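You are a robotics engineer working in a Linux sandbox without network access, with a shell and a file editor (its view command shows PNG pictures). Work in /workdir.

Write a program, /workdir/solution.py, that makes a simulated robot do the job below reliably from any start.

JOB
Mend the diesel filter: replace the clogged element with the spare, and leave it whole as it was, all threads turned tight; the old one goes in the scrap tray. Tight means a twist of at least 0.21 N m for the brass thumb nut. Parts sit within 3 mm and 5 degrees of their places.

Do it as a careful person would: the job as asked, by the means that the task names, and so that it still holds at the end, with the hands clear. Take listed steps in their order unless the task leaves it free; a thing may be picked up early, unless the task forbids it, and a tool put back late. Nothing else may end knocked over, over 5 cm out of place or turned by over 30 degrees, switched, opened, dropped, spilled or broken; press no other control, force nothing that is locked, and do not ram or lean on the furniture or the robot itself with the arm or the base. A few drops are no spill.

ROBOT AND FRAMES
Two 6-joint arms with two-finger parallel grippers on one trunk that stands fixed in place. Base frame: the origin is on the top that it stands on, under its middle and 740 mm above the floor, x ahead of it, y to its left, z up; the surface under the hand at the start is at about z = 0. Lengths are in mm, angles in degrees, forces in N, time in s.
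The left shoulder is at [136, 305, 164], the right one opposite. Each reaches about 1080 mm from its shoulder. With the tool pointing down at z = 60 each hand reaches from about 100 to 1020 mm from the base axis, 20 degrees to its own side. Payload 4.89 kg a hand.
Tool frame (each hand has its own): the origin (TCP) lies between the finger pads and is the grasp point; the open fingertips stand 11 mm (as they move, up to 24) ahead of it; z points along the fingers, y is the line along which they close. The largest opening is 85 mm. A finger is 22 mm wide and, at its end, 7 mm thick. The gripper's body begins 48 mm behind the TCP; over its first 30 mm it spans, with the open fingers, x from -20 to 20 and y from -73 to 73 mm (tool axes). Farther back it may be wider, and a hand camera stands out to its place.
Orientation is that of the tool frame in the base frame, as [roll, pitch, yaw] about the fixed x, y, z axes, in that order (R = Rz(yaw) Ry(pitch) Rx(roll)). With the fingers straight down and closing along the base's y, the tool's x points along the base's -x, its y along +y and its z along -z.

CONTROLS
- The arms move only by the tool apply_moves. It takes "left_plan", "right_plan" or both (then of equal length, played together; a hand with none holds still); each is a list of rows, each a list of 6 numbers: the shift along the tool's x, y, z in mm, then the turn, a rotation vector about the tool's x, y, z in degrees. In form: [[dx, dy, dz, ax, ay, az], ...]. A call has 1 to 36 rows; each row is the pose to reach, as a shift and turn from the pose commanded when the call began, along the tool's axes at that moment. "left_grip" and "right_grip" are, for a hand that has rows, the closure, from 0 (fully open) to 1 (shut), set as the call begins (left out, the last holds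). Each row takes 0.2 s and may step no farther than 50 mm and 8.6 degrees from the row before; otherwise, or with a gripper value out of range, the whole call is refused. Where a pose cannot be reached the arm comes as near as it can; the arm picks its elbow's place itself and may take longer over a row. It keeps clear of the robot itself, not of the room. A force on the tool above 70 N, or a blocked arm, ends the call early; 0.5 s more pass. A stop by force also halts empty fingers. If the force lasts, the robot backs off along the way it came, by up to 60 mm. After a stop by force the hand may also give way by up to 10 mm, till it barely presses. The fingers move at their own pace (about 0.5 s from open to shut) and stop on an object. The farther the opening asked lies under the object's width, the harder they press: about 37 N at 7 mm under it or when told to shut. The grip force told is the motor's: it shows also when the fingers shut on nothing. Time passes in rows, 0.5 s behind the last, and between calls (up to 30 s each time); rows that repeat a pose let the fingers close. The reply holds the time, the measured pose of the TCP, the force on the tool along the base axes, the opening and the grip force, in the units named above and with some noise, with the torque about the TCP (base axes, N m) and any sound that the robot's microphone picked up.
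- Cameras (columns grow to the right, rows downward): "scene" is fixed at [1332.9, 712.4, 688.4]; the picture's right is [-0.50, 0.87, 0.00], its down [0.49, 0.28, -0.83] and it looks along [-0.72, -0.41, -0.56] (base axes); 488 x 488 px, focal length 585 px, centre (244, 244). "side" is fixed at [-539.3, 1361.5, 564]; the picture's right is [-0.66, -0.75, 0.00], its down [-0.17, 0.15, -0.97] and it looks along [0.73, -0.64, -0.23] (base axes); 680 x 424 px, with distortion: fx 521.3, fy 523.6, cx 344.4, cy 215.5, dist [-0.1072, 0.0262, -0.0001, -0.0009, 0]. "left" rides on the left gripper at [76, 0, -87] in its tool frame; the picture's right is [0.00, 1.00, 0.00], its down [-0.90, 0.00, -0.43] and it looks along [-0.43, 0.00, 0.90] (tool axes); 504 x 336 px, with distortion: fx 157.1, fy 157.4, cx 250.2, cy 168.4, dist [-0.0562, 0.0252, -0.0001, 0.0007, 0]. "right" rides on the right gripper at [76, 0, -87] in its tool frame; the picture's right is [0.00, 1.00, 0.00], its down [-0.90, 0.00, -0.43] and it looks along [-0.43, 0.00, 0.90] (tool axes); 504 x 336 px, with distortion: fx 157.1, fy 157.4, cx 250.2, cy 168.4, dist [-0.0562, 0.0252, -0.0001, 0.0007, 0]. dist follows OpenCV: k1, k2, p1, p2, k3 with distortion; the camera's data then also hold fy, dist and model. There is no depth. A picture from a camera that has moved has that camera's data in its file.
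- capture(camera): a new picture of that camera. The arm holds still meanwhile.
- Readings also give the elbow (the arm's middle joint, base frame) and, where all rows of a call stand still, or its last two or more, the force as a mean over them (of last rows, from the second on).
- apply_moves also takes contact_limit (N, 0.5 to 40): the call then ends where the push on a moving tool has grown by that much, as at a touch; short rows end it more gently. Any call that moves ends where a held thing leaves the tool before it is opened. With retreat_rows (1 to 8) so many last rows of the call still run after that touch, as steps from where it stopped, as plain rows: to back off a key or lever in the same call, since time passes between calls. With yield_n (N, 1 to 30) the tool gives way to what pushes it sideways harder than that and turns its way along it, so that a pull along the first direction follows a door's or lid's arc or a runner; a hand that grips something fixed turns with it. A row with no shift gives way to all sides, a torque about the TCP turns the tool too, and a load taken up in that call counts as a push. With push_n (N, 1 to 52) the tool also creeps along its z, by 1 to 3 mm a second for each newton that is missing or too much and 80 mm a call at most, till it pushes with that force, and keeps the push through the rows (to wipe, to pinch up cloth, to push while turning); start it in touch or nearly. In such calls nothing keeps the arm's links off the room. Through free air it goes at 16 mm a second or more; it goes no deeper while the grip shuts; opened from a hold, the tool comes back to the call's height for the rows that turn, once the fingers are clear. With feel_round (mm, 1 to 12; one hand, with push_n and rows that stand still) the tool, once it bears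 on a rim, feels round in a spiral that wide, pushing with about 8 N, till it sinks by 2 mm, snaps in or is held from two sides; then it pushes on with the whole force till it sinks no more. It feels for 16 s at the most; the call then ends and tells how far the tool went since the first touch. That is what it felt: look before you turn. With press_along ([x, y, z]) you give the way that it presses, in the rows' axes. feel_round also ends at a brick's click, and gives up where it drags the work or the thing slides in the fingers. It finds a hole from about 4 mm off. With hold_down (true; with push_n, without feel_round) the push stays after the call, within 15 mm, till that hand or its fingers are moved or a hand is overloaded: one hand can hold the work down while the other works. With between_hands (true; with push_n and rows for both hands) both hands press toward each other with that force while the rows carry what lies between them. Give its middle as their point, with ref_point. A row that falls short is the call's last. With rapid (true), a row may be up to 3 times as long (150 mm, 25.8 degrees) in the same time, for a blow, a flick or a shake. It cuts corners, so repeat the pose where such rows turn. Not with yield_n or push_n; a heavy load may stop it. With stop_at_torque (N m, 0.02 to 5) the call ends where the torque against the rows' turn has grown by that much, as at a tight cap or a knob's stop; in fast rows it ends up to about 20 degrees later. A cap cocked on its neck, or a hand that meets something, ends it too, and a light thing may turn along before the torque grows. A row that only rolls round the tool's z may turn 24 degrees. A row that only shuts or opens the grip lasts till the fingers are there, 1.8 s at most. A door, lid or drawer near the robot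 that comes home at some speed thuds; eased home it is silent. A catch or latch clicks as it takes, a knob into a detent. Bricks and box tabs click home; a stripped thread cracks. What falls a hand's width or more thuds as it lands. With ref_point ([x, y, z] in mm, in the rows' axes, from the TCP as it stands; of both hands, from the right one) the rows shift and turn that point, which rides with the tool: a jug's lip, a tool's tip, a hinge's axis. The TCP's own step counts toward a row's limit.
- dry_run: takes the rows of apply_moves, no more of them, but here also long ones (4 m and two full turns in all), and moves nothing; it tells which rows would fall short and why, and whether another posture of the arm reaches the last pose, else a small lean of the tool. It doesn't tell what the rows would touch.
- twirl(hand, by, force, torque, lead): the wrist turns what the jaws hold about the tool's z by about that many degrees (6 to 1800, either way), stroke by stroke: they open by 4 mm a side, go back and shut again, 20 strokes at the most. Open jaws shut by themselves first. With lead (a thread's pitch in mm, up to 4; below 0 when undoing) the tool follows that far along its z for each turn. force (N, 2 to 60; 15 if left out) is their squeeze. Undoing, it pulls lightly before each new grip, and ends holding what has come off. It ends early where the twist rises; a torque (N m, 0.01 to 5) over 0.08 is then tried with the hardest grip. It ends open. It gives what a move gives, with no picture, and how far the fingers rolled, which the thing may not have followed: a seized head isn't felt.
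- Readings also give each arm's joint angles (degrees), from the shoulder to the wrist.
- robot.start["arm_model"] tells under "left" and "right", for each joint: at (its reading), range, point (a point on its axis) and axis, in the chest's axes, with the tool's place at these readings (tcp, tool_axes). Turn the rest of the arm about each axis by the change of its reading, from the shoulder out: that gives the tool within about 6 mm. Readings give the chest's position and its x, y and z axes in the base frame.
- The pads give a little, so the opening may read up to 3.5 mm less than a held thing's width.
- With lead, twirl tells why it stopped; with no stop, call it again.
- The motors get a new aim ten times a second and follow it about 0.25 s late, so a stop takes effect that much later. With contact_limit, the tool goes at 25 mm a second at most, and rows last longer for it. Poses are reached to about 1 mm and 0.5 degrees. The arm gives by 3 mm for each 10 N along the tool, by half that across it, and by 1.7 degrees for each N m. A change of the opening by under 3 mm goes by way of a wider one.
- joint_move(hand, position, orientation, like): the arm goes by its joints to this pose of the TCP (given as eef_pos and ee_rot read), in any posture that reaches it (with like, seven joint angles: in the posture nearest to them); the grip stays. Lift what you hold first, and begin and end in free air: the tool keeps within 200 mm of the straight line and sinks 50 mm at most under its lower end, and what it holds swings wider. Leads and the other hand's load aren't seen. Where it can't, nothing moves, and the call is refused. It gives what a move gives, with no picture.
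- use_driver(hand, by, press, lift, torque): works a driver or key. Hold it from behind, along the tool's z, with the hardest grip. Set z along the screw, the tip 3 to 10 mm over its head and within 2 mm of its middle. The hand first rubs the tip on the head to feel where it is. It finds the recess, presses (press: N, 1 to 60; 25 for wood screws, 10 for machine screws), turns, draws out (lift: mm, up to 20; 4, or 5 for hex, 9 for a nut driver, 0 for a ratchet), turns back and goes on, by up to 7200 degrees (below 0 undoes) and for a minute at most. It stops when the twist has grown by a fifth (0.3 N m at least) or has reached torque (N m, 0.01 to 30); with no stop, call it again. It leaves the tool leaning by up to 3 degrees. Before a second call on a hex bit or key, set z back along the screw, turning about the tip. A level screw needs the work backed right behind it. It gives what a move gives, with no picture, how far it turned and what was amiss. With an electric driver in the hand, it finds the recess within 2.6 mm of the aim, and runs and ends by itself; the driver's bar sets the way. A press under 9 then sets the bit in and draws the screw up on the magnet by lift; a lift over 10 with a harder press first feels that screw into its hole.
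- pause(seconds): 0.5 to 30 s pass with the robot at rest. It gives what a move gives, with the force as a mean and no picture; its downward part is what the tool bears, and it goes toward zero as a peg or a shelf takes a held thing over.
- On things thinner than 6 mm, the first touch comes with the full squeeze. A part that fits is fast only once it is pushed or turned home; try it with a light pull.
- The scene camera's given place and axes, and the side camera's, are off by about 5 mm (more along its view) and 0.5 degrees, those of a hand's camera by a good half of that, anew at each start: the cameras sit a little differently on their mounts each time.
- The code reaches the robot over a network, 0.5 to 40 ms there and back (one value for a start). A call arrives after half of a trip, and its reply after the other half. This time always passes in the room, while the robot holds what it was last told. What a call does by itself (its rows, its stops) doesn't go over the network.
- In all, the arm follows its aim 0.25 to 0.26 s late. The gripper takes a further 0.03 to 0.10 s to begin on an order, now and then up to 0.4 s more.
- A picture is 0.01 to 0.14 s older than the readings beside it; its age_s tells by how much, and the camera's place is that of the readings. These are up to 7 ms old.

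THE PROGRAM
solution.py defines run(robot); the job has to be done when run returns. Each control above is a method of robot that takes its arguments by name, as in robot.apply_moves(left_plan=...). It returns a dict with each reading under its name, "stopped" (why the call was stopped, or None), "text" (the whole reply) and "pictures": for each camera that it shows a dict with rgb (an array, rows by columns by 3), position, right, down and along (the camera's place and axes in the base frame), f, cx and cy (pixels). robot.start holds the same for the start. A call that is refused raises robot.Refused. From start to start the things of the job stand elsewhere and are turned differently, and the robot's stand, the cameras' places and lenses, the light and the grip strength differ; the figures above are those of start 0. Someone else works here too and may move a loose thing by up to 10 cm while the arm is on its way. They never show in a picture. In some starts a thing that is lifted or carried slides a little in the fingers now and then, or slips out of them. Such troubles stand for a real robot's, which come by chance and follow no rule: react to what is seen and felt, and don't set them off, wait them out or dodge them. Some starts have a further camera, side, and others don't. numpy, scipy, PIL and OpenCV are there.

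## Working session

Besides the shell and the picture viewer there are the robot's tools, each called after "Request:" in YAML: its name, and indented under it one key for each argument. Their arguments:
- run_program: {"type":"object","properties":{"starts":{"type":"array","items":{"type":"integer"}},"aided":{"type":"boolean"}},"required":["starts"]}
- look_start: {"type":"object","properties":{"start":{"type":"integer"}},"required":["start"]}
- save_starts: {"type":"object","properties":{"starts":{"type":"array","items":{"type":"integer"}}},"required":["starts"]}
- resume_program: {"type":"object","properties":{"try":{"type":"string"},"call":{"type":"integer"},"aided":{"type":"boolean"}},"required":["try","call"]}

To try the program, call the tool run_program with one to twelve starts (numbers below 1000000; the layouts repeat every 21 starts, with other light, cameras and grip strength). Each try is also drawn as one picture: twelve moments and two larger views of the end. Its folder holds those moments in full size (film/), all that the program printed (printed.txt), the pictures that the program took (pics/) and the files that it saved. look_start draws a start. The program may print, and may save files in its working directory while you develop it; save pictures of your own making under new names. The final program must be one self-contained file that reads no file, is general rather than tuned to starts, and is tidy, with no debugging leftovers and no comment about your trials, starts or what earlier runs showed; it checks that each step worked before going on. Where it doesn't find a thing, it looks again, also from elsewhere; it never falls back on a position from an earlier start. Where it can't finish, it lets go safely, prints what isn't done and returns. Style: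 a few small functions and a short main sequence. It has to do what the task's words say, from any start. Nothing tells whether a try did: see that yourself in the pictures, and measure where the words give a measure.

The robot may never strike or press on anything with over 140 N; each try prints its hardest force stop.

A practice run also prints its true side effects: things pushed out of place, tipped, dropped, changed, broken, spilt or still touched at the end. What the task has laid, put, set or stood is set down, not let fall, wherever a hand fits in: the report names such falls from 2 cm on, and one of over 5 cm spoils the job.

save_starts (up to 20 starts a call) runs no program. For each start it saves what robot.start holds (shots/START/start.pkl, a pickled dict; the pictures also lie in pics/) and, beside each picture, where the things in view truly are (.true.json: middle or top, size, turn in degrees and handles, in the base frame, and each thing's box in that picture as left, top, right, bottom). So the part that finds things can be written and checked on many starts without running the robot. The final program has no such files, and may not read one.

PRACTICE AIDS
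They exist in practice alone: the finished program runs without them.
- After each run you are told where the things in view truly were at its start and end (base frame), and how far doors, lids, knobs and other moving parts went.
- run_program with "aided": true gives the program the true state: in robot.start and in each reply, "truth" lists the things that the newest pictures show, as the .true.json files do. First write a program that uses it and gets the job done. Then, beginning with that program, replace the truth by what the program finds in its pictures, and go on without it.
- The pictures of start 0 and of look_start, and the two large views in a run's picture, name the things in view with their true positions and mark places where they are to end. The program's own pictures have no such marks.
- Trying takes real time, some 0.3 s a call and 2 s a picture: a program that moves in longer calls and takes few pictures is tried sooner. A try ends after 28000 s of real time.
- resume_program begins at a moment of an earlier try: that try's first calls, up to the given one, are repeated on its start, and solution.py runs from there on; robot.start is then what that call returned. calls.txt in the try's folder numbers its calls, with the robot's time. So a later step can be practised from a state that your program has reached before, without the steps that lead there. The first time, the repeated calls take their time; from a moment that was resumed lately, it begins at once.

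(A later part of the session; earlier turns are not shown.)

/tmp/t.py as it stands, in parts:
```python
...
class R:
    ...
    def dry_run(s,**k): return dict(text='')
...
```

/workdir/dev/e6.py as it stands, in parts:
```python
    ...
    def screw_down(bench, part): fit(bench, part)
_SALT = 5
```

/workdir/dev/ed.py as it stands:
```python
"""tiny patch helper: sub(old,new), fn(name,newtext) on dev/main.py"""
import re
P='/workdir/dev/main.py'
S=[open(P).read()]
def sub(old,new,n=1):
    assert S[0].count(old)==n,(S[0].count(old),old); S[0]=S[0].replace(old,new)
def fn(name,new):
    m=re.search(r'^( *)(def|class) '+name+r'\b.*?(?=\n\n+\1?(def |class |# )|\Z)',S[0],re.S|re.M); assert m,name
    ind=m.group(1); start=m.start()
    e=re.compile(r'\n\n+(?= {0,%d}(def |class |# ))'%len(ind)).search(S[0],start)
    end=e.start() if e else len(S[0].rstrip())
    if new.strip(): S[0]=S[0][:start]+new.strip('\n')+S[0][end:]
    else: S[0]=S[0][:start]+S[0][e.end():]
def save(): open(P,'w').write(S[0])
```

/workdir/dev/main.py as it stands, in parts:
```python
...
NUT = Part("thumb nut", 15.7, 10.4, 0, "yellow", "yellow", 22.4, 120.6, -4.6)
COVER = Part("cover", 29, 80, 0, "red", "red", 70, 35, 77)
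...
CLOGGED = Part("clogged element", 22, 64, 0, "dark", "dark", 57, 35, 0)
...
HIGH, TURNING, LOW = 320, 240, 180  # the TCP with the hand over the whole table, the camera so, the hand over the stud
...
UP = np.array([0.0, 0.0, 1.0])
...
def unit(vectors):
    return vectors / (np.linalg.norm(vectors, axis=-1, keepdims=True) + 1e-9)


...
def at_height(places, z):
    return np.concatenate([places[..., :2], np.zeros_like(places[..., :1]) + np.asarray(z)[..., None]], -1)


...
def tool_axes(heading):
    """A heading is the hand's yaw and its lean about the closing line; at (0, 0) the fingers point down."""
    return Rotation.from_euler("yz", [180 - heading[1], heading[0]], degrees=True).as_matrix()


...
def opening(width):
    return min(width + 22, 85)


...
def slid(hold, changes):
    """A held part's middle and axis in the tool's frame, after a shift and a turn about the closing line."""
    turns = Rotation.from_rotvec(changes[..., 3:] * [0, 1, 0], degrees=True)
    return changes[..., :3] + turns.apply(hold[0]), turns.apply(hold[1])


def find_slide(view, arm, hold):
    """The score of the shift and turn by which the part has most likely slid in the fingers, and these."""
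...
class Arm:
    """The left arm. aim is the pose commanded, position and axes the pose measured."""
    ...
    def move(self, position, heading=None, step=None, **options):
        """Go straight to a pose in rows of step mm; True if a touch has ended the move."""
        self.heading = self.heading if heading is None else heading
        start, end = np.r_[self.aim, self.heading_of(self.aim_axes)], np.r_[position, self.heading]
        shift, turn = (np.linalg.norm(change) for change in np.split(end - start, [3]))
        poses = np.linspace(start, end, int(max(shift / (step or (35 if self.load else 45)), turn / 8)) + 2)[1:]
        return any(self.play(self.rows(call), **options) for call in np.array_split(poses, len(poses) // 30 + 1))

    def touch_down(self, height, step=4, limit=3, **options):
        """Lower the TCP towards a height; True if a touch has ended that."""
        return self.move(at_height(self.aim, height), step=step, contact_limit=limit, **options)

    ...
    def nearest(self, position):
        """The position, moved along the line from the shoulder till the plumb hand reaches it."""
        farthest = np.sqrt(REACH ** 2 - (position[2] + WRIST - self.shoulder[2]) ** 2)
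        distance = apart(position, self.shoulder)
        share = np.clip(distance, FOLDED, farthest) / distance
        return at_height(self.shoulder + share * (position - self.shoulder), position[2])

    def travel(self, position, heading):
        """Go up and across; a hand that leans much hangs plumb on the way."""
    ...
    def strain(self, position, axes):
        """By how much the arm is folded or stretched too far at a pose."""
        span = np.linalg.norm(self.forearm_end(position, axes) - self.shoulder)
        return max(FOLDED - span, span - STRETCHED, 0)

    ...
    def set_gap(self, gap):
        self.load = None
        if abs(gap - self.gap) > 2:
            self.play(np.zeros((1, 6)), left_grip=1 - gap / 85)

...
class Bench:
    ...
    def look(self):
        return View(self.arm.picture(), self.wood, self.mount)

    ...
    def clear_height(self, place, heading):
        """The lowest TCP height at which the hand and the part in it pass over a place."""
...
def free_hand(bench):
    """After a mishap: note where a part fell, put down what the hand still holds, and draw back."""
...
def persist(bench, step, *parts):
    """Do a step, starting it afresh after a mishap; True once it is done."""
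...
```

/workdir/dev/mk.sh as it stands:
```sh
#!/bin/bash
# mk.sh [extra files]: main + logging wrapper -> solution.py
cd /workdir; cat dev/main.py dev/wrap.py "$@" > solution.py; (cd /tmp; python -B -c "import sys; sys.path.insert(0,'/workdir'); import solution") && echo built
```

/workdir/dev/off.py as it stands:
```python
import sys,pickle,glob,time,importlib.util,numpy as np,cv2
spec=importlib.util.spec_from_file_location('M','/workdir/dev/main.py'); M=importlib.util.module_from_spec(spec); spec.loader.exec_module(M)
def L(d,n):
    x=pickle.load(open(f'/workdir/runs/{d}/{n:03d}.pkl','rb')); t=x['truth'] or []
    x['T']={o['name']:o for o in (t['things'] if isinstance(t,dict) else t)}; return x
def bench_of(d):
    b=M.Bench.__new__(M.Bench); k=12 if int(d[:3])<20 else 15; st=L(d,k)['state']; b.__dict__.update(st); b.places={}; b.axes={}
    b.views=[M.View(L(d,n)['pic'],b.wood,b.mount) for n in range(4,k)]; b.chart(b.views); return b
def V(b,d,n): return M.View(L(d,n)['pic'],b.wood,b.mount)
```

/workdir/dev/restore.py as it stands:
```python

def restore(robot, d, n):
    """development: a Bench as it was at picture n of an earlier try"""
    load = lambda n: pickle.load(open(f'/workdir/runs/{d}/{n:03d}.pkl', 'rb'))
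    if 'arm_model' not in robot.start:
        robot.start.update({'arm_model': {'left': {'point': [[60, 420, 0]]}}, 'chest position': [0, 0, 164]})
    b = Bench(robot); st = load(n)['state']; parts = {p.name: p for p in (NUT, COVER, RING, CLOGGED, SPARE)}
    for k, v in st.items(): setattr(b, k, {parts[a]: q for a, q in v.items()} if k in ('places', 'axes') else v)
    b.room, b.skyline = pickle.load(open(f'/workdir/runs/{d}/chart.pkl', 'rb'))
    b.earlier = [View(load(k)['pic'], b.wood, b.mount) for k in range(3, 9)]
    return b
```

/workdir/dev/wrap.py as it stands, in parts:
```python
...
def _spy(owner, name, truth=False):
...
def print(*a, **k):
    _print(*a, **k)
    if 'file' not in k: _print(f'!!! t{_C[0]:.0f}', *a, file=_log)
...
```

Request:
run_program:
  starts: [1008,1009,1010,1011,1012,1013,1014,1015,1016,1017,1018]

```text
start 1008: the program ran to its end; ended at 487 s after 347 calls; force stops 0; side effects: none; picture: runs/033_start1008/film.png
truly, at the start (base frame, mm): spare middle [940.0, 355.0, 32.0], turned 54.0 degrees; filter cover middle [830.0, 320.0, 76.0], turned -180.0 degrees; brass thumb nut middle [830.0, 320.0, 124.0], turned -180.0 degrees; scrap tray top [694.0, 372.0, 4.0], turned -7.0 degrees; model boat leaflet middle [469.0, -20.0, 133.0], turned -90.0 degrees; scrap tray middle [694.0, 372.0, 15.0], turned 173.0 degrees; cabin roof middle [322.0, -20.0, 21.0], turned -90.0 degrees; roof rest middle [322.0, -20.0, 6.0], turned -90.0 degrees; blue cabin middle [290.0, 390.0, 17.0], turned -90.0 degrees
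truly, at the end (base frame, mm): spare middle [830.0, 320.0, 67.0], turned 54.0 degrees; filter cover middle [829.0, 319.0, 76.0], turned -180.0 degrees; brass thumb nut middle [830.0, 320.0, 123.0], turned 82.0 degrees; clogged element middle [690.0, 370.0, 36.0], turned 180.0 degrees; scrap tray top [694.0, 372.0, 4.0], turned -7.0 degrees; diesel filter leaflet middle [831.0, 143.0, 133.0], turned 180.0 degrees; model boat leaflet middle [469.0, -20.0, 133.0], turned -90.0 degrees; scrap tray middle [694.0, 372.0, 15.0], turned 173.0 degrees; cabin roof middle [322.0, -20.0, 21.0], turned -90.0 degrees
truly, parts that move: nutcracker lever turns from 0 (shut) to 76 (open) degrees: -0 at the start, -0 to -0 on the way, -0 at the end
The thumb nut is on its seat and tight at 0.38 N m.

start 1009: the program ran to its end; ended at 513 s after 357 calls; force stops 0; side effects: none; picture: runs/033_start1009/film.png
truly, at the start (base frame, mm): spare middle [769.0, 415.0, 32.0], turned -41.0 degrees; filter cover middle [830.0, 320.0, 76.0], turned -180.0 degrees; brass thumb nut middle [830.0, 320.0, 124.0], turned -180.0 degrees; scrap tray top [639.0, 328.0, 4.0], turned -16.0 degrees; model boat leaflet middle [469.0, -20.0, 133.0], turned -90.0 degrees; fuse box leaflet middle [820.0, -81.0, 133.0], turned 0.0 degrees; blue cabin middle [290.0, 390.0, 17.0], turned -90.0 degrees; cabin roof middle [322.0, -20.0, 21.0], turned -90.0 degrees; large orange fuse middle [624.0, -265.0, 23.0], turned -90.0 degrees; roof rest middle [322.0, -20.0, 6.0], turned -90.0 degrees; diesel filter leaflet middle [848.0, 134.0, 133.0], turned -180.0 degrees; large blue fuse middle [624.0, -305.0, 23.0], turned -90.0 degrees; red cabin middle [290.0, 280.0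, 21.0], turned -90.0 degrees; scrap tray middle [639.0, 328.0, 15.0], turned 164.0 degrees
truly, at the end (base frame, mm): spare middle [831.0, 321.0, 67.0], turned -41.0 degrees; filter cover middle [830.0, 320.0, 76.0], turned -179.0 degrees; brass thumb nut middle [830.0, 320.0, 123.0], turned 76.0 degrees; clogged element middle [641.0, 331.0, 36.0], turned 180.0 degrees; scrap tray top [639.0, 328.0, 4.0], turned -16.0 degrees; model boat leaflet middle [469.0, -20.0, 133.0], turned -90.0 degrees; diesel filter leaflet middle [848.0, 134.0, 133.0], turned -180.0 degrees; scrap tray middle [639.0, 328.0, 15.0], turned 164.0 degrees; fuse box leaflet middle [820.0, -81.0, 133.0], turned 0.0 degrees; cabin roof middle [322.0, -20.0, 21.0], turned -90.0 degrees; large orange fuse middle [624.0, -265.0, 23.0], turned -90.0 degrees; roof rest middle [322.0, -20.0, 6.0], turned -90.0 degrees; large blue fuse middle [624.0, -305.0, 23.0], turned -90.0 degrees
The thumb nut is on its seat and tight at 0.36 N m.

start 1010: the program ran to its end; ended at 502 s after 361 calls; force stops 0; side effects: none; picture: runs/033_start1010/film.png
truly, at the start (base frame, mm): spare middle [827.0, 450.0, 32.0], turned -113.0 degrees; filter cover middle [830.0, 320.0, 76.0], turned -180.0 degrees; brass thumb nut middle [830.0, 320.0, 124.0], turned -180.0 degrees; scrap tray top [619.0, 379.0, 4.0], turned -28.0 degrees; model boat leaflet middle [469.0, -20.0, 133.0], turned -90.0 degrees; scrap tray middle [619.0, 379.0, 15.0], turned 152.0 degrees; blue cabin middle [290.0, 390.0, 17.0], turned -90.0 degrees; cabin roof middle [322.0, -20.0, 21.0], turned -90.0 degrees
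truly, at the end (base frame, mm): spare middle [829.0, 320.0, 67.0], turned -113.0 degrees; filter cover middle [829.0, 320.0, 76.0], turned -179.0 degrees; brass thumb nut middle [830.0, 320.0, 123.0], turned 76.0 degrees; clogged element middle [622.0, 384.0, 36.0], turned -179.0 degrees; scrap tray top [619.0, 379.0, 4.0], turned -28.0 degrees; diesel filter leaflet middle [860.0, 135.0, 133.0], turned -179.0 degrees; model boat leaflet middle [469.0, -20.0, 133.0], turned -90.0 degrees; scrap tray middle [619.0, 379.0, 15.0], turned 152.0 degrees; cabin roof middle [322.0, -20.0, 21.0], turned -90.0 degrees
The thumb nut is on its seat and tight at 0.37 N m.

start 1011: the program ran to its end; ended at 498 s after 356 calls; force stops 0; side effects: none; picture: runs/033_start1011/film.png
truly, at the start (base frame, mm): spare middle [947.0, 318.0, 32.0], turned 99.0 degrees; filter cover middle [830.0, 320.0, 76.0], turned -180.0 degrees; brass thumb nut middle [830.0, 320.0, 124.0], turned -180.0 degrees; scrap tray top [626.0, 345.0, 4.0], turned -5.0 degrees; model boat leaflet middle [469.0, -20.0, 133.0], turned -90.0 degrees; scrap tray middle [626.0, 345.0, 15.0], turned 175.0 degrees; cabin roof middle [322.0, -20.0, 21.0], turned -90.0 degrees; roof rest middle [322.0, -20.0, 6.0], turned -90.0 degrees
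truly, at the end (base frame, mm): spare middle [830.0, 320.0, 67.0], turned 130.0 degrees; filter cover middle [830.0, 320.0, 76.0], turned 171.0 degrees; brass thumb nut middle [830.0, 320.0, 123.0], turned 74.0 degrees; clogged element middle [633.0, 350.0, 36.0], turned 180.0 degrees; scrap tray top [626.0, 345.0, 4.0], turned -5.0 degrees; diesel filter leaflet middle [844.0, 132.0, 133.0], turned -180.0 degrees; model boat leaflet middle [469.0, -20.0, 133.0], turned -90.0 degrees; scrap tray middle [626.0, 345.0, 15.0], turned 175.0 degrees; cabin roof middle [322.0, -20.0, 21.0], turned -90.0 degrees
The thumb nut is on its seat and tight at 0.41 N m.

start 1012: the program ran to its end; ended at 582 s after 433 calls; force stops 0; side effects: none; picture: runs/033_start1012/film.png
truly, at the start (base frame, mm): spare middle [947.0, 404.0, 32.0], turned 32.0 degrees; filter cover middle [830.0, 320.0, 76.0], turned -180.0 degrees; brass thumb nut middle [830.0, 320.0, 124.0], turned -180.0 degrees; scrap tray top [661.0, 384.0, 4.0], turned -34.0 degrees; model boat leaflet middle [469.0, -20.0, 133.0], turned -90.0 degrees; cabin roof middle [322.0, -20.0, 21.0], turned -90.0 degrees; roof rest middle [322.0, -20.0, 6.0], turned -90.0 degrees; model hull middle [205.0, -20.0, 26.0], turned -90.0 degrees; red cabin middle [290.0, 280.0, 21.0], turned -90.0 degrees; scrap tray middle [661.0, 384.0, 15.0], turned 146.0 degrees
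truly, at the end (base frame, mm): spare middle [830.0, 321.0, 67.0], turned 45.0 degrees; filter cover middle [830.0, 320.0, 76.0], turned 180.0 degrees; brass thumb nut middle [830.0, 320.0, 123.0], turned 91.0 degrees; clogged element middle [662.0, 382.0, 36.0], turned -180.0 degrees; scrap tray top [661.0, 384.0, 4.0], turned -34.0 degrees; diesel filter leaflet middle [851.0, 147.0, 133.0], turned 179.0 degrees; model boat leaflet middle [469.0, -20.0, 133.0], turned -90.0 degrees; cabin roof middle [322.0, -20.0, 21.0], turned -90.0 degrees; scrap tray middle [661.0, 384.0, 15.0], turned 146.0 degrees; model hull middle [205.0, -20.0, 26.0], turned -90.0 degrees; red cabin middle [290.0, 280.0, 21.0], turned -90.0 degrees
truly, parts that move: nutcracker lever turns from 0 (shut) to 76 (open) degrees: -0 at the start, -0 to -0 on the way, -0 at the end
screw_down thumb nut: it slipped out of the fingers
The thumb nut is on its seat and tight at 0.37 N m.

start 1013: the program ran to its end; ended at 563 s after 468 calls; force stops 0; side effects: diesel cover is still touched; picture: runs/033_start1013/film.png
truly, at the start (base frame, mm): spare middle [992.0, 305.0, 32.0], turned 166.0 degrees; filter cover middle [830.0, 320.0, 76.0], turned -180.0 degrees; brass thumb nut middle [830.0, 320.0, 124.0], turned -180.0 degrees; scrap tray top [633.0, 409.0, 4.0], turned -6.0 degrees; model boat leaflet middle [469.0, -20.0, 133.0], turned -90.0 degrees; scrap tray middle [633.0, 409.0, 15.0], turned 174.0 degrees; blue cabin middle [290.0, 390.0, 17.0], turned -90.0 degrees; cabin roof middle [322.0, -20.0, 21.0], turned -90.0 degrees; roof rest middle [322.0, -20.0, 6.0], turned -90.0 degrees; red cabin middle [290.0, 280.0, 21.0], turned -90.0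 degrees
truly, at the end (base frame, mm): spare middle [830.0, 319.0, 67.0], turned 172.0 degrees; pressure ring middle [830.0, 319.0, 105.0], turned 176.0 degrees; filter cover middle [752.0, 438.0, 119.0], turned 59.0 degrees; brass thumb nut middle [465.0, 318.0, 8.0], turned 96.0 degrees; clogged element middle [628.0, 409.0, 36.0], turned -180.0 degrees; scrap tray top [632.0, 409.0, 4.0], turned -5.0 degrees; scrap tray middle [632.0, 409.0, 15.0], turned 175.0 degrees; diesel filter leaflet middle [830.0, 143.0, 133.0], turned -180.0 degrees; model boat leaflet middle [469.0, -20.0, 133.0], turned -90.0 degrees; cabin roof middle [322.0, -20.0, 21.0], turned -90.0 degrees; roof rest middle [322.0, -20.0, 6.0], turned -90.0 degrees
truly, parts that move: nutcracker lever turns from 0 (shut) to 76 (open) degrees: -0 at the start, -0 to -0 on the way, -0 at the end
fit cover: it slipped out of the fingers
fit cover: it slipped out of the fingers
fit cover: the arm fell short
fit cover: the arm fell short
fit cover: the arm fell short
fit cover: the arm fell short
fit cover: the arm fell short
fit cover: the arm fell short
fit cover: the arm fell short
fit cover: the arm fell short
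withdraw: the arm fell short
withdraw: the arm fell short
withdraw: the arm fell short
withdraw: the arm fell short
withdraw: the arm fell short
withdraw: the arm fell short
withdraw: the arm fell short
withdraw: the arm fell short
withdraw: the arm fell short
withdraw: the arm fell short
Not done: fit cover
Not done: screw down thumb nut

start 1014: the program ran to its end; ended at 489 s after 353 calls; force stops 0; side effects: none; picture: runs/033_start1014/film.png
truly, at the start (base frame, mm): spare middle [883.0, 428.0, 32.0], turned -113.0 degrees; filter cover middle [830.0, 320.0, 76.0], turned -180.0 degrees; brass thumb nut middle [830.0, 320.0, 124.0], turned -180.0 degrees; scrap tray top [653.0, 380.0, 4.0], turned -12.0 degrees; model boat leaflet middle [469.0, -20.0, 133.0], turned -90.0 degrees; blue cabin middle [290.0, 390.0, 17.0], turned -90.0 degrees; cabin roof middle [322.0, -20.0, 21.0], turned -90.0 degrees; red cabin middle [290.0, 280.0, 21.0], turned -90.0 degrees
truly, at the end (base frame, mm): spare middle [831.0, 320.0, 67.0], turned -112.0 degrees; filter cover middle [831.0, 320.0, 76.0], turned -180.0 degrees; brass thumb nut middle [830.0, 320.0, 123.0], turned 73.0 degrees; clogged element middle [650.0, 374.0, 36.0], turned -180.0 degrees; scrap tray top [653.0, 380.0, 4.0], turned -12.0 degrees; diesel filter leaflet middle [841.0, 140.0, 133.0], turned 178.0 degrees; model boat leaflet middle [469.0, -20.0, 133.0], turned -90.0 degrees; scrap tray middle [653.0, 380.0, 15.0], turned 168.0 degrees; cabin roof middle [322.0, -20.0, 21.0], turned -90.0 degrees
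truly, parts that move: nutcracker lever turns from 0 (shut) to 76 (open) degrees: -0 at the start, -0 to -0 on the way, -0 at the end
The thumb nut is on its seat and tight at 0.37 N m.

start 1015: the program ran to its end; ended at 480 s after 330 calls; force stops 0; side effects: none; picture: runs/033_start1015/film.png
truly, at the start (base frame, mm): spare middle [951.0, 391.0, 32.0], turned -131.0 degrees; filter cover middle [830.0, 320.0, 76.0], turned -180.0 degrees; brass thumb nut middle [830.0, 320.0, 124.0], turned -180.0 degrees; scrap tray top [634.0, 333.0, 4.0], turned 2.0 degrees; model boat leaflet middle [469.0, -20.0, 133.0], turned -90.0 degrees; scrap tray middle [634.0, 333.0, 15.0], turned -178.0 degrees; cabin roof middle [322.0, -20.0, 21.0], turned -90.0 degrees; blue cabin middle [290.0, 390.0, 17.0], turned -90.0 degrees; roof rest middle [322.0, -20.0, 6.0], turned -90.0 degrees; red cabin middle [290.0, 280.0, 21.0], turned -90.0 degrees
truly, at the end (base frame, mm): spare middle [831.0, 320.0, 67.0], turned -132.0 degrees; filter cover middle [830.0, 320.0, 76.0], turned 180.0 degrees; brass thumb nut middle [830.0, 320.0, 123.0], turned 73.0 degrees; clogged element middle [634.0, 338.0, 36.0], turned -179.0 degrees; scrap tray top [634.0, 333.0, 4.0], turned 2.0 degrees; diesel filter leaflet middle [840.0, 131.0, 133.0], turned 180.0 degrees; model boat leaflet middle [469.0, -20.0, 133.0], turned -90.0 degrees; scrap tray middle [634.0, 333.0, 15.0], turned -178.0 degrees; cabin roof middle [322.0, -20.0, 21.0], turned -90.0 degrees; roof rest middle [322.0, -20.0, 6.0], turned -90.0 degrees
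truly, parts that move: nutcracker lever turns from 0 (shut) to 76 (open) degrees: -0 at the start, -0 to -0 on the way, -0 at the end
The thumb nut is on its seat and tight at 0.40 N m.

start 1016: the program ran to its end; ended at 551 s after 402 calls; force stops 0; side effects: none; picture: runs/033_start1016/film.png
truly, at the start (base frame, mm): spare middle [1022.0, 339.0, 32.0], turned -104.0 degrees; filter cover middle [830.0, 320.0, 76.0], turned -180.0 degrees; brass thumb nut middle [830.0, 320.0, 124.0], turned -180.0 degrees; scrap tray top [624.0, 331.0, 4.0], turned -8.0 degrees; model boat leaflet middle [469.0, -20.0, 133.0], turned -90.0 degrees; cabin roof middle [322.0, -20.0, 21.0], turned -90.0 degrees; roof rest middle [322.0, -20.0, 6.0], turned -90.0 degrees; model hull middle [205.0, -20.0, 26.0], turned -90.0 degrees; blue cabin middle [290.0, 390.0, 17.0], turned -90.0 degrees; scrap tray middle [624.0, 331.0, 15.0], turned 172.0 degrees
truly, at the end (base frame, mm): spare middle [830.0, 320.0, 67.0], turned -134.0 degrees; filter cover middle [829.0, 320.0, 76.0], turned 174.0 degrees; brass thumb nut middle [830.0, 320.0, 123.0], turned 82.0 degrees; clogged element middle [621.0, 334.0, 36.0], turned 180.0 degrees; scrap tray top [624.0, 331.0, 4.0], turned -8.0 degrees; diesel filter leaflet middle [847.0, 134.0, 133.0], turned -179.0 degrees; model boat leaflet middle [469.0, -20.0, 133.0], turned -90.0 degrees; cabin roof middle [322.0, -20.0, 21.0], turned -90.0 degrees; scrap tray middle [624.0, 331.0, 15.0], turned 172.0 degrees; model hull middle [205.0, -20.0, 26.0], turned -90.0 degrees
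truly, parts that move: nutcracker lever turns from 0 (shut) to 76 (open) degrees: -0 at the start, -0 to -0 on the way, -0 at the end; candle drawer slides from 0 (shut) to 335 (open) mm: 0 at the start, 0 to 0 on the way, 0 at the end
fit spare element: the stud has not found its bore
The thumb nut is on its seat and tight at 0.35 N m.

start 1017: the program ran to its end; ended at 470 s after 327 calls; force stops 0; side effects: none; picture: runs/033_start1017/film.png
truly, at the start (base frame, mm): spare middle [954.0, 388.0, 32.0], turned 12.0 degrees; filter cover middle [830.0, 320.0, 76.0], turned -180.0 degrees; brass thumb nut middle [830.0, 320.0, 124.0], turned -180.0 degrees; scrap tray top [653.0, 360.0, 4.0], turned 10.0 degrees; model boat leaflet middle [469.0, -20.0, 133.0], turned -90.0 degrees; cabin roof middle [322.0, -20.0, 21.0], turned -90.0 degrees; model hull middle [205.0, -20.0, 26.0], turned -90.0 degrees; red cabin middle [290.0, 280.0, 21.0], turned -90.0 degrees; scrap tray middle [653.0, 360.0, 15.0], turned -170.0 degrees; blue cabin middle [290.0, 390.0, 17.0], turned -90.0 degrees
truly, at the end (base frame, mm): spare middle [829.0, 320.0, 67.0], turned 13.0 degrees; filter cover middle [830.0, 321.0, 76.0], turned 180.0 degrees; brass thumb nut middle [830.0, 320.0, 123.0], turned 76.0 degrees; clogged element middle [652.0, 361.0, 36.0], turned 179.0 degrees; scrap tray top [653.0, 360.0, 4.0], turned 10.0 degrees; model boat leaflet middle [469.0, -20.0, 133.0], turned -90.0 degrees; diesel filter leaflet middle [856.0, 144.0, 133.0], turned -179.0 degrees; cabin roof middle [322.0, -20.0, 21.0], turned -90.0 degrees; scrap tray middle [653.0, 360.0, 15.0], turned -170.0 degrees; model hull middle [205.0, -20.0,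 26.0], turned -90.0 degrees; red cabin middle [290.0, 280.0, 21.0], turned -90.0 degrees
truly, parts that move: nutcracker lever turns from 0 (shut) to 76 (open) degrees: -0 at the start, -0 to -0 on the way, -0 at the end
The thumb nut is on its seat and tight at 0.35 N m.

start 1018: the program ran to its end; ended at 481 s after 342 calls; force stops 0; side effects: none; picture: runs/033_start1018/film.png
truly, at the start (base frame, mm): spare middle [1024.0, 336.0, 32.0], turned -31.0 degrees; filter cover middle [830.0, 320.0, 76.0], turned -180.0 degrees; brass thumb nut middle [830.0, 320.0, 124.0], turned -180.0 degrees; scrap tray top [615.0, 350.0, 4.0], turned 17.0 degrees; model boat leaflet middle [469.0, -20.0, 133.0], turned -90.0 degrees; scrap tray middle [615.0, 350.0, 15.0], turned -163.0 degrees; cabin roof middle [322.0, -20.0, 21.0], turned -90.0 degrees; blue cabin middle [290.0, 390.0, 17.0], turned -90.0 degrees; roof rest middle [322.0, -20.0, 6.0], turned -90.0 degrees
truly, at the end (base frame, mm): spare middle [830.0, 320.0, 67.0], turned -31.0 degrees; filter cover middle [831.0, 320.0, 76.0], turned -180.0 degrees; brass thumb nut middle [830.0, 320.0, 123.0], turned 73.0 degrees; clogged element middle [614.0, 351.0, 36.0], turned 179.0 degrees; scrap tray top [615.0, 350.0, 4.0], turned 17.0 degrees; diesel filter leaflet middle [814.0, 139.0, 133.0], turned 178.0 degrees; model boat leaflet middle [469.0, -20.0, 133.0], turned -90.0 degrees; scrap tray middle [615.0, 350.0, 15.0], turned -163.0 degrees; cabin roof middle [322.0, -20.0, 21.0], turned -90.0 degrees; roof rest middle [322.0, -20.0, 6.0], turned -90.0 degrees
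truly, parts that move: nutcracker lever turns from 0 (shut) to 76 (open) degrees: -0 at the start, -0 to -0 on the way, -0 at the end; candle drawer slides from 0 (shut) to 335 (open) mm: 0 at the start, 0 to 0 on the way, 0 at the end
The thumb nut is on its seat and tight at 0.45 N m.
```

View /workdir/runs/033_start1013/film.png

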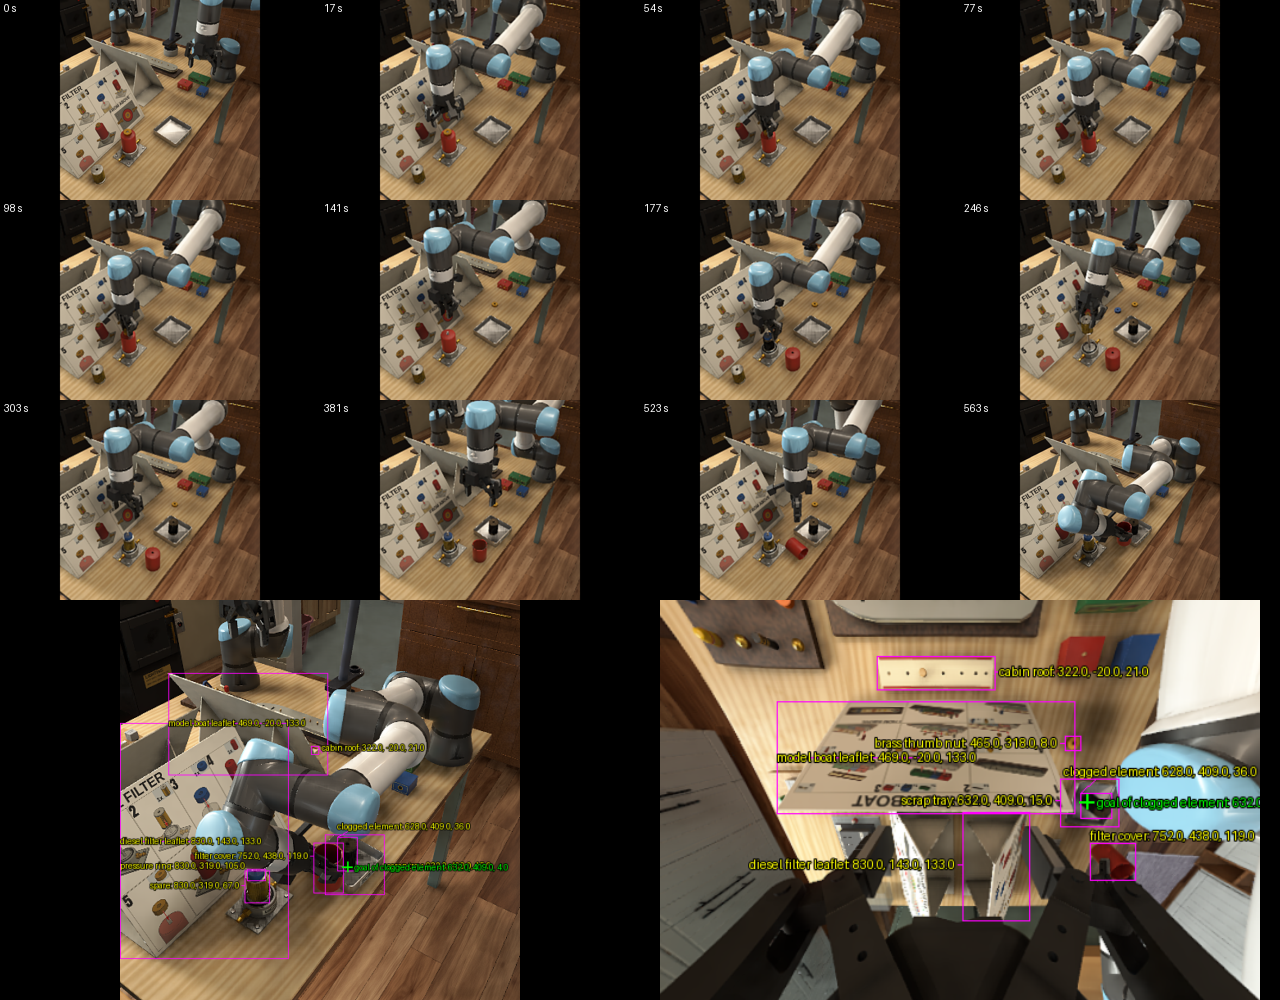

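```bash
cd /workdir; awk '$2>=290' runs/033_start1013/calls.txt | awk '{printf "%s:%s%s ", $1, $2, ($4=="apply_moves"?"":substr($4,1,1))}' | fold -w 200; echo; ls runs/033_start1013/pics | tail -30 | tr '\n' ' '
```

```text
220:291.3 221:292.4 222:294.1 223:295.1 224:296.0 225:296.7 226:296.7c 227:297.6 228:300.5 229:301.2 230:302.3 231:303.4 232:305.3 233:305.3c 234:306.7d 235:308.4 236:309.1 237:310.2 238:310.2c 239:31
0.9 240:313.8 241:314.6 242:315.3 243:316.2 244:317.1 245:317.1d 246:318.9 247:320.1 248:320.8 249:321.7 250:322.4 251:322.4c 252:324.1 253:324.1c 254:326.8 255:326.8c 256:329.9 257:330.6 258:330.6c 2
59:332.3 260:332.3c 261:334.0 262:334.0c 263:335.5d 264:336.4 265:341.3 266:343.1 267:344.4 268:345.9 269:345.9c 270:348.7 271:349.6 272:350.5 273:350.5d 274:351.8 275:355.3 276:355.3c 277:358.2 278:3
59.8 279:360.7 280:361.8 281:362.7 282:363.6 283:366.1 284:367.8 285:367.8c 286:369.9 287:370.8 288:372.1 289:372.8 290:374.5 291:375.2 292:376.4 293:377.6 294:378.3 295:378.3c 296:380.5 297:381.2 298
:381.2c 299:383.0 300:383.0c 301:385.7 302:385.7c 303:388.9 304:389.6 305:389.6c 306:391.3 307:391.3c 308:393.0 309:393.0c 310:399.1 311:399.8 312:399.8c 313:402.3 314:402.3c 315:404.0 316:404.0c 317:
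407.7 318:408.4 319:408.4c 320:410.1 321:410.1c 322:411.9 323:411.9c 324:416.9 325:417.6 326:417.6c 327:419.3 328:419.3c 329:421.1 330:421.1c 331:424.6 332:425.4 333:425.4c 334:427.1 335:427.1c 336:42
8.9 337:428.9c 338:434.9 339:435.6 340:435.6c 341:437.3 342:437.3c 343:439.1 344:439.1c 345:444.4 346:445.9 347:445.9c 348:447.6 349:447.6c 350:449.4 351:449.4c 352:453.3d 353:454.0 354:456.9 355:458.
8 356:459.9 357:459.9c 358:460.7 359:463.4 360:464.1 361:465.2 362:466.1 363:466.2d 364:466.9 365:470.6 366:470.6c 367:470.9d 368:471.6 369:471.6c 370:474.6 371:476.2 372:477.1 373:478.4 374:479.1 375
:480.0 376:481.7 377:484.2 378:484.2c 379:485.6d 380:486.5 381:489.0 382:490.5 383:491.6 384:493.1 385:493.1c 386:493.9 387:496.8 388:497.5 389:498.4 390:499.3 391:499.3d 392:500.2 393:501.4 394:502.3
 395:505.0 396:505.9 397:506.8 398:508.7 399:509.6 400:510.7 401:510.7c 402:512.5 403:512.5c 404:514.2 405:514.2c 406:517.3 407:518.0 408:518.0c 409:519.7 410:519.8c 411:521.5 412:521.5c 413:523.1d 41
4:523.8 415:527.3 416:530.8 417:532.5 418:533.6 419:535.2 420:535.2c 421:535.9 422:538.8 423:539.5 424:540.3 425:541.0 426:541.9 427:542.8 428:542.8d 429:543.9 430:546.8 431:546.8c 432:547.0d 433:547.
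7 434:550.2 435:550.3d 436:551.0 437:551.0d 438:551.7 439:551.7d 440:552.5 441:552.5d 442:553.2 443:553.2d 444:553.9 445:554.0d 446:554.7 447:554.7d 448:555.4 449:555.4d 450:556.2 451:556.2d 452:556.9
 453:556.9d 454:557.6 455:557.7d 456:558.4 457:558.4d 458:559.1 459:559.1d 460:559.9 461:559.9d 462:560.6 463:560.6d 464:561.4 465:561.4d 466:562.1 467:562.1d 468:562.8 
393_left.json 393_left.png 395_left.json 395_left.png 401_left.json 401_left.png 410_left.json 410_left.png 414_left.json 414_left.png 423_left.json 423_left.png 430_left.json 430_left.png 447_left.json 447_left.png 449_left.json 449_left.png 451_left.json 451_left.png 454_left.json 454_left.png 456_left.json 456_left.png 458_left.json 458_left.png 467_left.json 467_left.png 478_left.json 478_left.png 
```

```bash
cd /workdir; cat > solution.py <<'EOF'
def run(robot):
    s = robot.start
    print(s["text"][:900])
    print({k: s[k] for k in ("left_eef_pos", "left_ee_rot", "left_joint angles", "left_elbow")})
    import numpy as np
    from scipy.spatial.transform import Rotation
    R = Rotation.from_euler("xyz", s["left_ee_rot"], degrees=True).as_matrix()
    for d in ([0, 0, 30], [0, 0, -30], [-30, 0, 0]):
        print(d, robot.dry_run(left_plan=[list(np.array(d) @ R) + [0, 0, 0]])["text"])
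EOF
```

```text
(no output)
```

Request:
resume_program:
  try: "033_start1013"
  call: 434
  aided: true

```text
start 1013: the program ran to its end; ended at 550 s after 3 calls; force stops 0; side effects: diesel cover is still touched; picture: runs/034_start1013/film.png
truly, at the start (base frame, mm): spare middle [992.0, 305.0, 32.0], turned 166.0 degrees; filter cover middle [830.0, 320.0, 76.0], turned -180.0 degrees; brass thumb nut middle [830.0, 320.0, 124.0], turned -180.0 degrees; scrap tray top [633.0, 409.0, 4.0], turned -6.0 degrees; model boat leaflet middle [469.0, -20.0, 133.0], turned -90.0 degrees; scrap tray middle [633.0, 409.0, 15.0], turned 174.0 degrees; blue cabin middle [290.0, 390.0, 17.0], turned -90.0 degrees; cabin roof middle [322.0, -20.0, 21.0], turned -90.0 degrees; roof rest middle [322.0, -20.0, 6.0], turned -90.0 degrees; red cabin middle [290.0, 280.0, 21.0], turned -90.0 degrees
truly, at the end (base frame, mm): spare middle [830.0, 319.0, 67.0], turned 172.0 degrees; pressure ring middle [830.0, 319.0, 105.0], turned 176.0 degrees; filter cover middle [768.0, 438.0, 124.0], turned 43.0 degrees; brass thumb nut middle [465.0, 318.0, 8.0], turned 96.0 degrees; clogged element middle [628.0, 409.0, 36.0], turned -180.0 degrees; scrap tray top [632.0, 409.0, 4.0], turned -5.0 degrees; scrap tray middle [632.0, 409.0, 15.0], turned 175.0 degrees; diesel filter leaflet middle [830.0, 143.0, 133.0], turned -180.0 degrees; model boat leaflet middle [469.0, -20.0, 133.0], turned -90.0 degrees; cabin roof middle [322.0, -20.0, 21.0], turned -90.0 degrees; roof rest middle [322.0, -20.0, 6.0], turned -90.0 degrees
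truly, parts that move: nutcracker lever turns from 0 (shut) to 76 (open) degrees: -0 at the start, -0 to -0 on the way, -0 at the end
clock: 550.2
left_eef_pos: [774.9, 433.9, 148.6]
left_ee_rot: [179.3, -48.4, 149.2]
left_ft_force: [0.8, 0.1, -0.6]
left_ft_torque: [-0.03, 0.0, -0.01]
left_finger_gap: 58.2
left_grip_force: 31.1
left_joint angles: [-3.5, 74.1, 0.0, 1.6, 33.1, 115.6, -24.5]
left_elbow: [468.9, 437.9, 277.6]
left hand out of reach, approached as far as the arm can: row 10 (row 10: joint 3 at its end (1 is at the shoulder); short by 2.0 mm and 4.0 degrees)
right_eef_pos: [473.5, 27.9, 402.8]
right_ee_rot: [180.0, 0.0, -180.0]
right_ft_force: [0.7, -0.1, -0.1]
right_ft_torque: [0.03, 0.02, -0.02]
right_finger_gap: 85.3
right_grip_force: 0.0
right_joint angles: [34.6, 14.8, 0.0, 64.9, 79.8, 90.0, 34.6]
right_elbow: [144.5, -351.7, 574.6]
left joints allow a turn about the tool's z of: [150.0, -200.0]
chest position: [-0.0, 0.0, 164.0]
chest axes: [[1.0, 0.0001, -0.0002], [-0.0001, 1.0, -0.0001], [0.0002, 0.0
{'left_eef_pos': [774.9, 433.9, 148.6], 'left_ee_rot': [179.3, -48.4, 149.2], 'left_joint angles': [-3.5, 74.1, 0.0, 1.6, 33.1, 115.6, -24.5], 'left_elbow': [468.9, 437.9, 277.6]}
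[0, 0, 30] left hand would fall short: row 1 (row 1: joint 3 at its end (1 is at the shoulder); short by 21.0 mm and 0.0 degrees; no clear posture reaches the last pose from here; it does with the tool turned by [17.0, -10.0, -22.0] degrees about the base axes)
[0, 0, -30] every row is in reach
[-30, 0, 0] every row is in reach
```

```bash
cd /workdir; cat > /tmp/p12.py <<'EOF'
import sys; sys.path.insert(0,'/workdir/dev')
from ed import *
fn('rise','''
    def rise(self, height):
        """Go up, and in or out as far as a stretched or folded arm must."""
        if self.aim[2] < height - 3:
            outward = unit(at_height(self.aim - self.shoulder, 0))
            goals = [at_height(self.aim, height) + shift * outward for shift in sorted(range(-150, 151, 5), key=abs)]
            self.move(min(goals, key=lambda goal: self.strain(goal, self.aim_axes)))
''')
fn('carry','''
def carry(bench, place, heading):
    """Take the held part level to over a place; with the hand plumb if it could not swing round while it leans."""
    arm = bench.arm
    stops = np.array([[*arm.aim[:2], *arm.heading], [*place[:2], *heading]])
    strains = [arm.strain(at_height(pose, TURNING), tool_axes(pose[2:])) for pose in np.linspace(*stops, 30)]
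    if max(strains) > max(strains[0], strains[-1]):
        stops = [stops[0], *(np.r_[arm.nearest(at_height(stop, TURNING))[:2], stop[2], 0] for stop in stops), stops[1]]
    for start, end in zip(stops, stops[1:]):
        arm.rise(max(bench.clear_height(pose[:2], pose[2:]) for pose in np.linspace(start, end, 30)))
        arm.move(at_height(end, arm.aim[2]), tuple(end[2:]))
''')
fn('withdraw','''
def withdraw(bench):
    """Get the hand clear; a part that cannot be taken to a free spot is lowered by touch where it is."""
    arm = bench.arm
    try:
        free_hand(bench)
    except Mishap:
        if arm.load:
            arm.touch_down(0)
            arm.set_gap(opening(arm.width))
    arm.travel(arm.nearest(at_height(arm.aim, HIGH)), (0, 0))
''')
save()
EOF
python /tmp/p12.py; awk 'length>120' dev/main.py; cat > /tmp/s.py <<'EOF'
import sys; sys.path.insert(0,'/workdir/dev')
from off import *
a=M.Arm.__new__(M.Arm); a.shoulder=np.array([60,420,164.])
R=M.Rotation.from_euler('xyz',[179.3,-48.4,149.2],degrees=True).as_matrix()
print(a.strain(np.array([774.9,433.9,148.6]),R), [round(a.strain(np.array([775,434,240.]),M.tool_axes((y,50)))) for y in range(-135,136,15)])
for p in ([830,320,320],[830,320,240],[1025,357,100],[1025,357,240]): print(p,[round(a.strain(np.array(p,float),M.tool_axes((0,l)))) for l in (0,-10,-20,-30,-45)])
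EOF
python /tmp/s.py; dev/mk.sh
```

```text
19.864987854473725 [40, 4, 0, 0, 0, 0, 0, 0, 0, 0, 0, 0, 0, 0, 0, 0, 0, 0, 24]
[830, 320, 320] [0, 22, 64, 103, 154]
[830, 320, 240] [0, 0, 29, 70, 124]
[1025, 357, 100] [78, 123, 169, 213, 274]
[1025, 357, 240] [117, 162, 206, 249, 306]
built
```

Request:
run_program:
  starts: [1013,1016]
  aided: true

```text
start 1013: the program ran to its end; ended at 483 s after 353 calls; force stops 0; side effects: none; picture: runs/035_start1013/film.png
truly, at the start (base frame, mm): spare middle [992.0, 305.0, 32.0], turned 166.0 degrees; filter cover middle [830.0, 320.0, 76.0], turned -180.0 degrees; brass thumb nut middle [830.0, 320.0, 124.0], turned -180.0 degrees; scrap tray top [633.0, 409.0, 4.0], turned -6.0 degrees; model boat leaflet middle [469.0, -20.0, 133.0], turned -90.0 degrees; scrap tray middle [633.0, 409.0, 15.0], turned 174.0 degrees; blue cabin middle [290.0, 390.0, 17.0], turned -90.0 degrees; cabin roof middle [322.0, -20.0, 21.0], turned -90.0 degrees; roof rest middle [322.0, -20.0, 6.0], turned -90.0 degrees; red cabin middle [290.0, 280.0, 21.0], turned -90.0 degrees
truly, at the end (base frame, mm): spare middle [829.0, 320.0, 67.0], turned -168.0 degrees; filter cover middle [830.0, 321.0, 76.0], turned 179.0 degrees; brass thumb nut middle [830.0, 320.0, 123.0], turned 82.0 degrees; clogged element middle [631.0, 409.0, 36.0], turned 174.0 degrees; scrap tray top [633.0, 409.0, 4.0], turned -6.0 degrees; diesel filter leaflet middle [830.0, 143.0, 133.0], turned -180.0 degrees; model boat leaflet middle [469.0, -20.0, 133.0], turned -90.0 degrees; scrap tray middle [633.0, 409.0, 15.0], turned 174.0 degrees; cabin roof middle [322.0, -20.0, 21.0], turned -90.0 degrees; roof rest middle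 [322.0, -20.0, 6.0], turned -90.0 degrees
truly, parts that move: nutcracker lever turns from 0 (shut) to 76 (open) degrees: -0 at the start, -0 to -0 on the way, -0 at the end
screw_down thumb nut: it slipped out of the fingers
The thumb nut is on its seat and tight at 0.37 N m.

start 1016: the program ran to its end; ended at 515 s after 368 calls; force stops 0; side effects: none; picture: runs/035_start1016/film.png
truly, at the start (base frame, mm): spare middle [1022.0, 339.0, 32.0], turned -104.0 degrees; filter cover middle [830.0, 320.0, 76.0], turned -180.0 degrees; brass thumb nut middle [830.0, 320.0, 124.0], turned -180.0 degrees; scrap tray top [624.0, 331.0, 4.0], turned -8.0 degrees; model boat leaflet middle [469.0, -20.0, 133.0], turned -90.0 degrees; cabin roof middle [322.0, -20.0, 21.0], turned -90.0 degrees; roof rest middle [322.0, -20.0, 6.0], turned -90.0 degrees; model hull middle [205.0, -20.0, 26.0], turned -90.0 degrees; blue cabin middle [290.0, 390.0, 17.0], turned -90.0 degrees; scrap tray middle [624.0, 331.0, 15.0], turned 172.0 degrees
truly, at the end (base frame, mm): spare middle [830.0, 321.0, 67.0], turned -104.0 degrees; filter cover middle [831.0, 320.0, 76.0], turned 180.0 degrees; brass thumb nut middle [830.0, 320.0, 123.0], turned 74.0 degrees; clogged element middle [621.0, 331.0, 36.0], turned -180.0 degrees; scrap tray top [624.0, 331.0, 4.0], turned -8.0 degrees; diesel filter leaflet middle [847.0, 134.0, 133.0], turned -179.0 degrees; model boat leaflet middle [469.0, -20.0, 133.0], turned -90.0 degrees; cabin roof middle [322.0, -20.0, 21.0], turned -90.0 degrees; scrap tray middle [624.0, 331.0, 15.0], turned 172.0 degrees; model hull middle [205.0, -20.0, 26.0], turned -90.0 degrees
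truly, parts that move: nutcracker lever turns from 0 (shut) to 76 (open) degrees: -0 at the start, -0 to -0 on the way, -0 at the end; candle drawer slides from 0 (shut) to 335 (open) mm: 0 at the start, 0 to 0 on the way, 0 at the end
The thumb nut is on its seat and tight at 0.42 N m.
```

```bash
cd /workdir; cat > dev/e10.py <<'EOF'
_spy(None, 'feel_top')
def _run(robot):
    b = restore(robot, '035_start1013', 33); a = b.arm
    b.places = {NUT: np.array([465, 318, 9.8]), CLOGGED: np.array([628, 409, 36.]), COVER: np.array([770, 436, 29.])}
    b.axes = {NUT: UP, CLOGGED: UP}; b.unsure.add(COVER)
    a.load, a.width = COVER, 58; best = None
    view = b.look()
    for t in (-45, 45):
        axis = np.array([np.sin(np.radians(t)), 0, -np.cos(np.radians(t))]); hold = (np.array([0, 0, 8.]) - 22 * axis, axis)
        s, c = find_slide(view, a, hold)
        if best is None or s > best[0]: best = s, slid(hold, c * [1, 0, 1, 1])
    b.hold = best[1]; print('hold', best, a.heading)
    if a.position[2] < 100:
        carry(b, a.aim, (75, -48)); print(a.position, a.heading); carry(b, a.aim, (-60, -50)); print(a.position, a.heading)
    persist(b, free_hand); print(persist(b, fit, COVER)); persist(b, withdraw)
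EOF
dev/mk.sh dev/restore.py dev/e10.py
```

```text
built
```

Request:
resume_program:
  try: "033_start1013"
  call: 434
  aided: true

```text
start 1013: the program ran to its end; ended at 686 s after 116 calls; force stops 0; side effects: none; picture: runs/036_start1013/film.png
truly, at the start (base frame, mm): spare middle [992.0, 305.0, 32.0], turned 166.0 degrees; filter cover middle [830.0, 320.0, 76.0], turned -180.0 degrees; brass thumb nut middle [830.0, 320.0, 124.0], turned -180.0 degrees; scrap tray top [633.0, 409.0, 4.0], turned -6.0 degrees; model boat leaflet middle [469.0, -20.0, 133.0], turned -90.0 degrees; scrap tray middle [633.0, 409.0, 15.0], turned 174.0 degrees; blue cabin middle [290.0, 390.0, 17.0], turned -90.0 degrees; cabin roof middle [322.0, -20.0, 21.0], turned -90.0 degrees; roof rest middle [322.0, -20.0, 6.0], turned -90.0 degrees; red cabin middle [290.0, 280.0, 21.0], turned -90.0 degrees
truly, at the end (base frame, mm): spare middle [830.0, 319.0, 67.0], turned 172.0 degrees; pressure ring middle [830.0, 319.0, 105.0], turned 176.0 degrees; filter cover middle [829.0, 321.0, 76.0], turned 42.0 degrees; brass thumb nut middle [465.0, 318.0, 8.0], turned 96.0 degrees; clogged element middle [628.0, 409.0, 36.0], turned -180.0 degrees; scrap tray top [632.0, 409.0, 4.0], turned -5.0 degrees; diesel filter leaflet middle [830.0, 143.0, 133.0], turned -180.0 degrees; model boat leaflet middle [469.0, -20.0, 133.0], turned -90.0 degrees; scrap tray middle [632.0, 409.0, 15.0], turned 175.0 degrees; cabin roof middle [322.0, -20.0, 21.0], turned -90.0 degrees; roof rest middle [322.0, -20.0, 6.0], turned -90.0 degrees
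hold (np.float64(0.544317700700115), (array([-17.0651753 ,   0.        ,  15.45179396]), array([ 0.83050441,  0.        , -0.55701205]))) (np.float64(-31.32347014371576), np.float64(-48.402123031824146))
True
```

Request:
resume_program:
  try: "033_start1013"
  call: 427
  aided: true

```text
start 1013: the program ran to its end; ended at 789 s after 194 calls; force stops 0; side effects: none; picture: runs/037_start1013/film.png
truly, at the start (base frame, mm): spare middle [992.0, 305.0, 32.0], turned 166.0 degrees; filter cover middle [830.0, 320.0, 76.0], turned -180.0 degrees; brass thumb nut middle [830.0, 320.0, 124.0], turned -180.0 degrees; scrap tray top [633.0, 409.0, 4.0], turned -6.0 degrees; model boat leaflet middle [469.0, -20.0, 133.0], turned -90.0 degrees; scrap tray middle [633.0, 409.0, 15.0], turned 174.0 degrees; blue cabin middle [290.0, 390.0, 17.0], turned -90.0 degrees; cabin roof middle [322.0, -20.0, 21.0], turned -90.0 degrees; roof rest middle [322.0, -20.0, 6.0], turned -90.0 degrees; red cabin middle [290.0, 280.0, 21.0], turned -90.0 degrees
truly, at the end (base frame, mm): spare middle [830.0, 319.0, 67.0], turned 172.0 degrees; filter cover middle [830.0, 320.0, 76.0], turned 55.0 degrees; brass thumb nut middle [465.0, 318.0, 8.0], turned 96.0 degrees; clogged element middle [628.0, 409.0, 36.0], turned -180.0 degrees; scrap tray top [632.0, 409.0, 4.0], turned -5.0 degrees; diesel filter leaflet middle [830.0, 143.0, 133.0], turned -180.0 degrees; model boat leaflet middle [469.0, -20.0, 133.0], turned -90.0 degrees; scrap tray middle [632.0, 409.0, 15.0], turned 175.0 degrees; cabin roof middle [322.0, -20.0, 21.0], turned -90.0 degrees; roof rest middle [322.0, -20.0, 6.0], turned -90.0 degrees
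truly, parts that move: nutcracker lever turns from 0 (shut) to 76 (open) degrees: -0 at the start, -0 to -0 on the way, -0 at the end
hold (np.float64(0.6035500852198821), (array([-14.10303383,   0.        ,  16.33570534]), array([ 0.76323429,  0.        , -0.64612182]))) (np.float64(-102.26996637031688), np.float64(44.400043623684645))
[770.6 436.7 125.9] (np.float64(75.0), np.float64(-48.0))
[771.2 435.2 158.5] (np.float64(-60.0), np.float64(-50.0))
True
```

```bash
cd /workdir; cp dev/main.py dev/main_v8.py; sed -i 's/_SALT = 5/_SALT = 7/' dev/e6.py; dev/mk.sh dev/e6.py
```

```text
built
```

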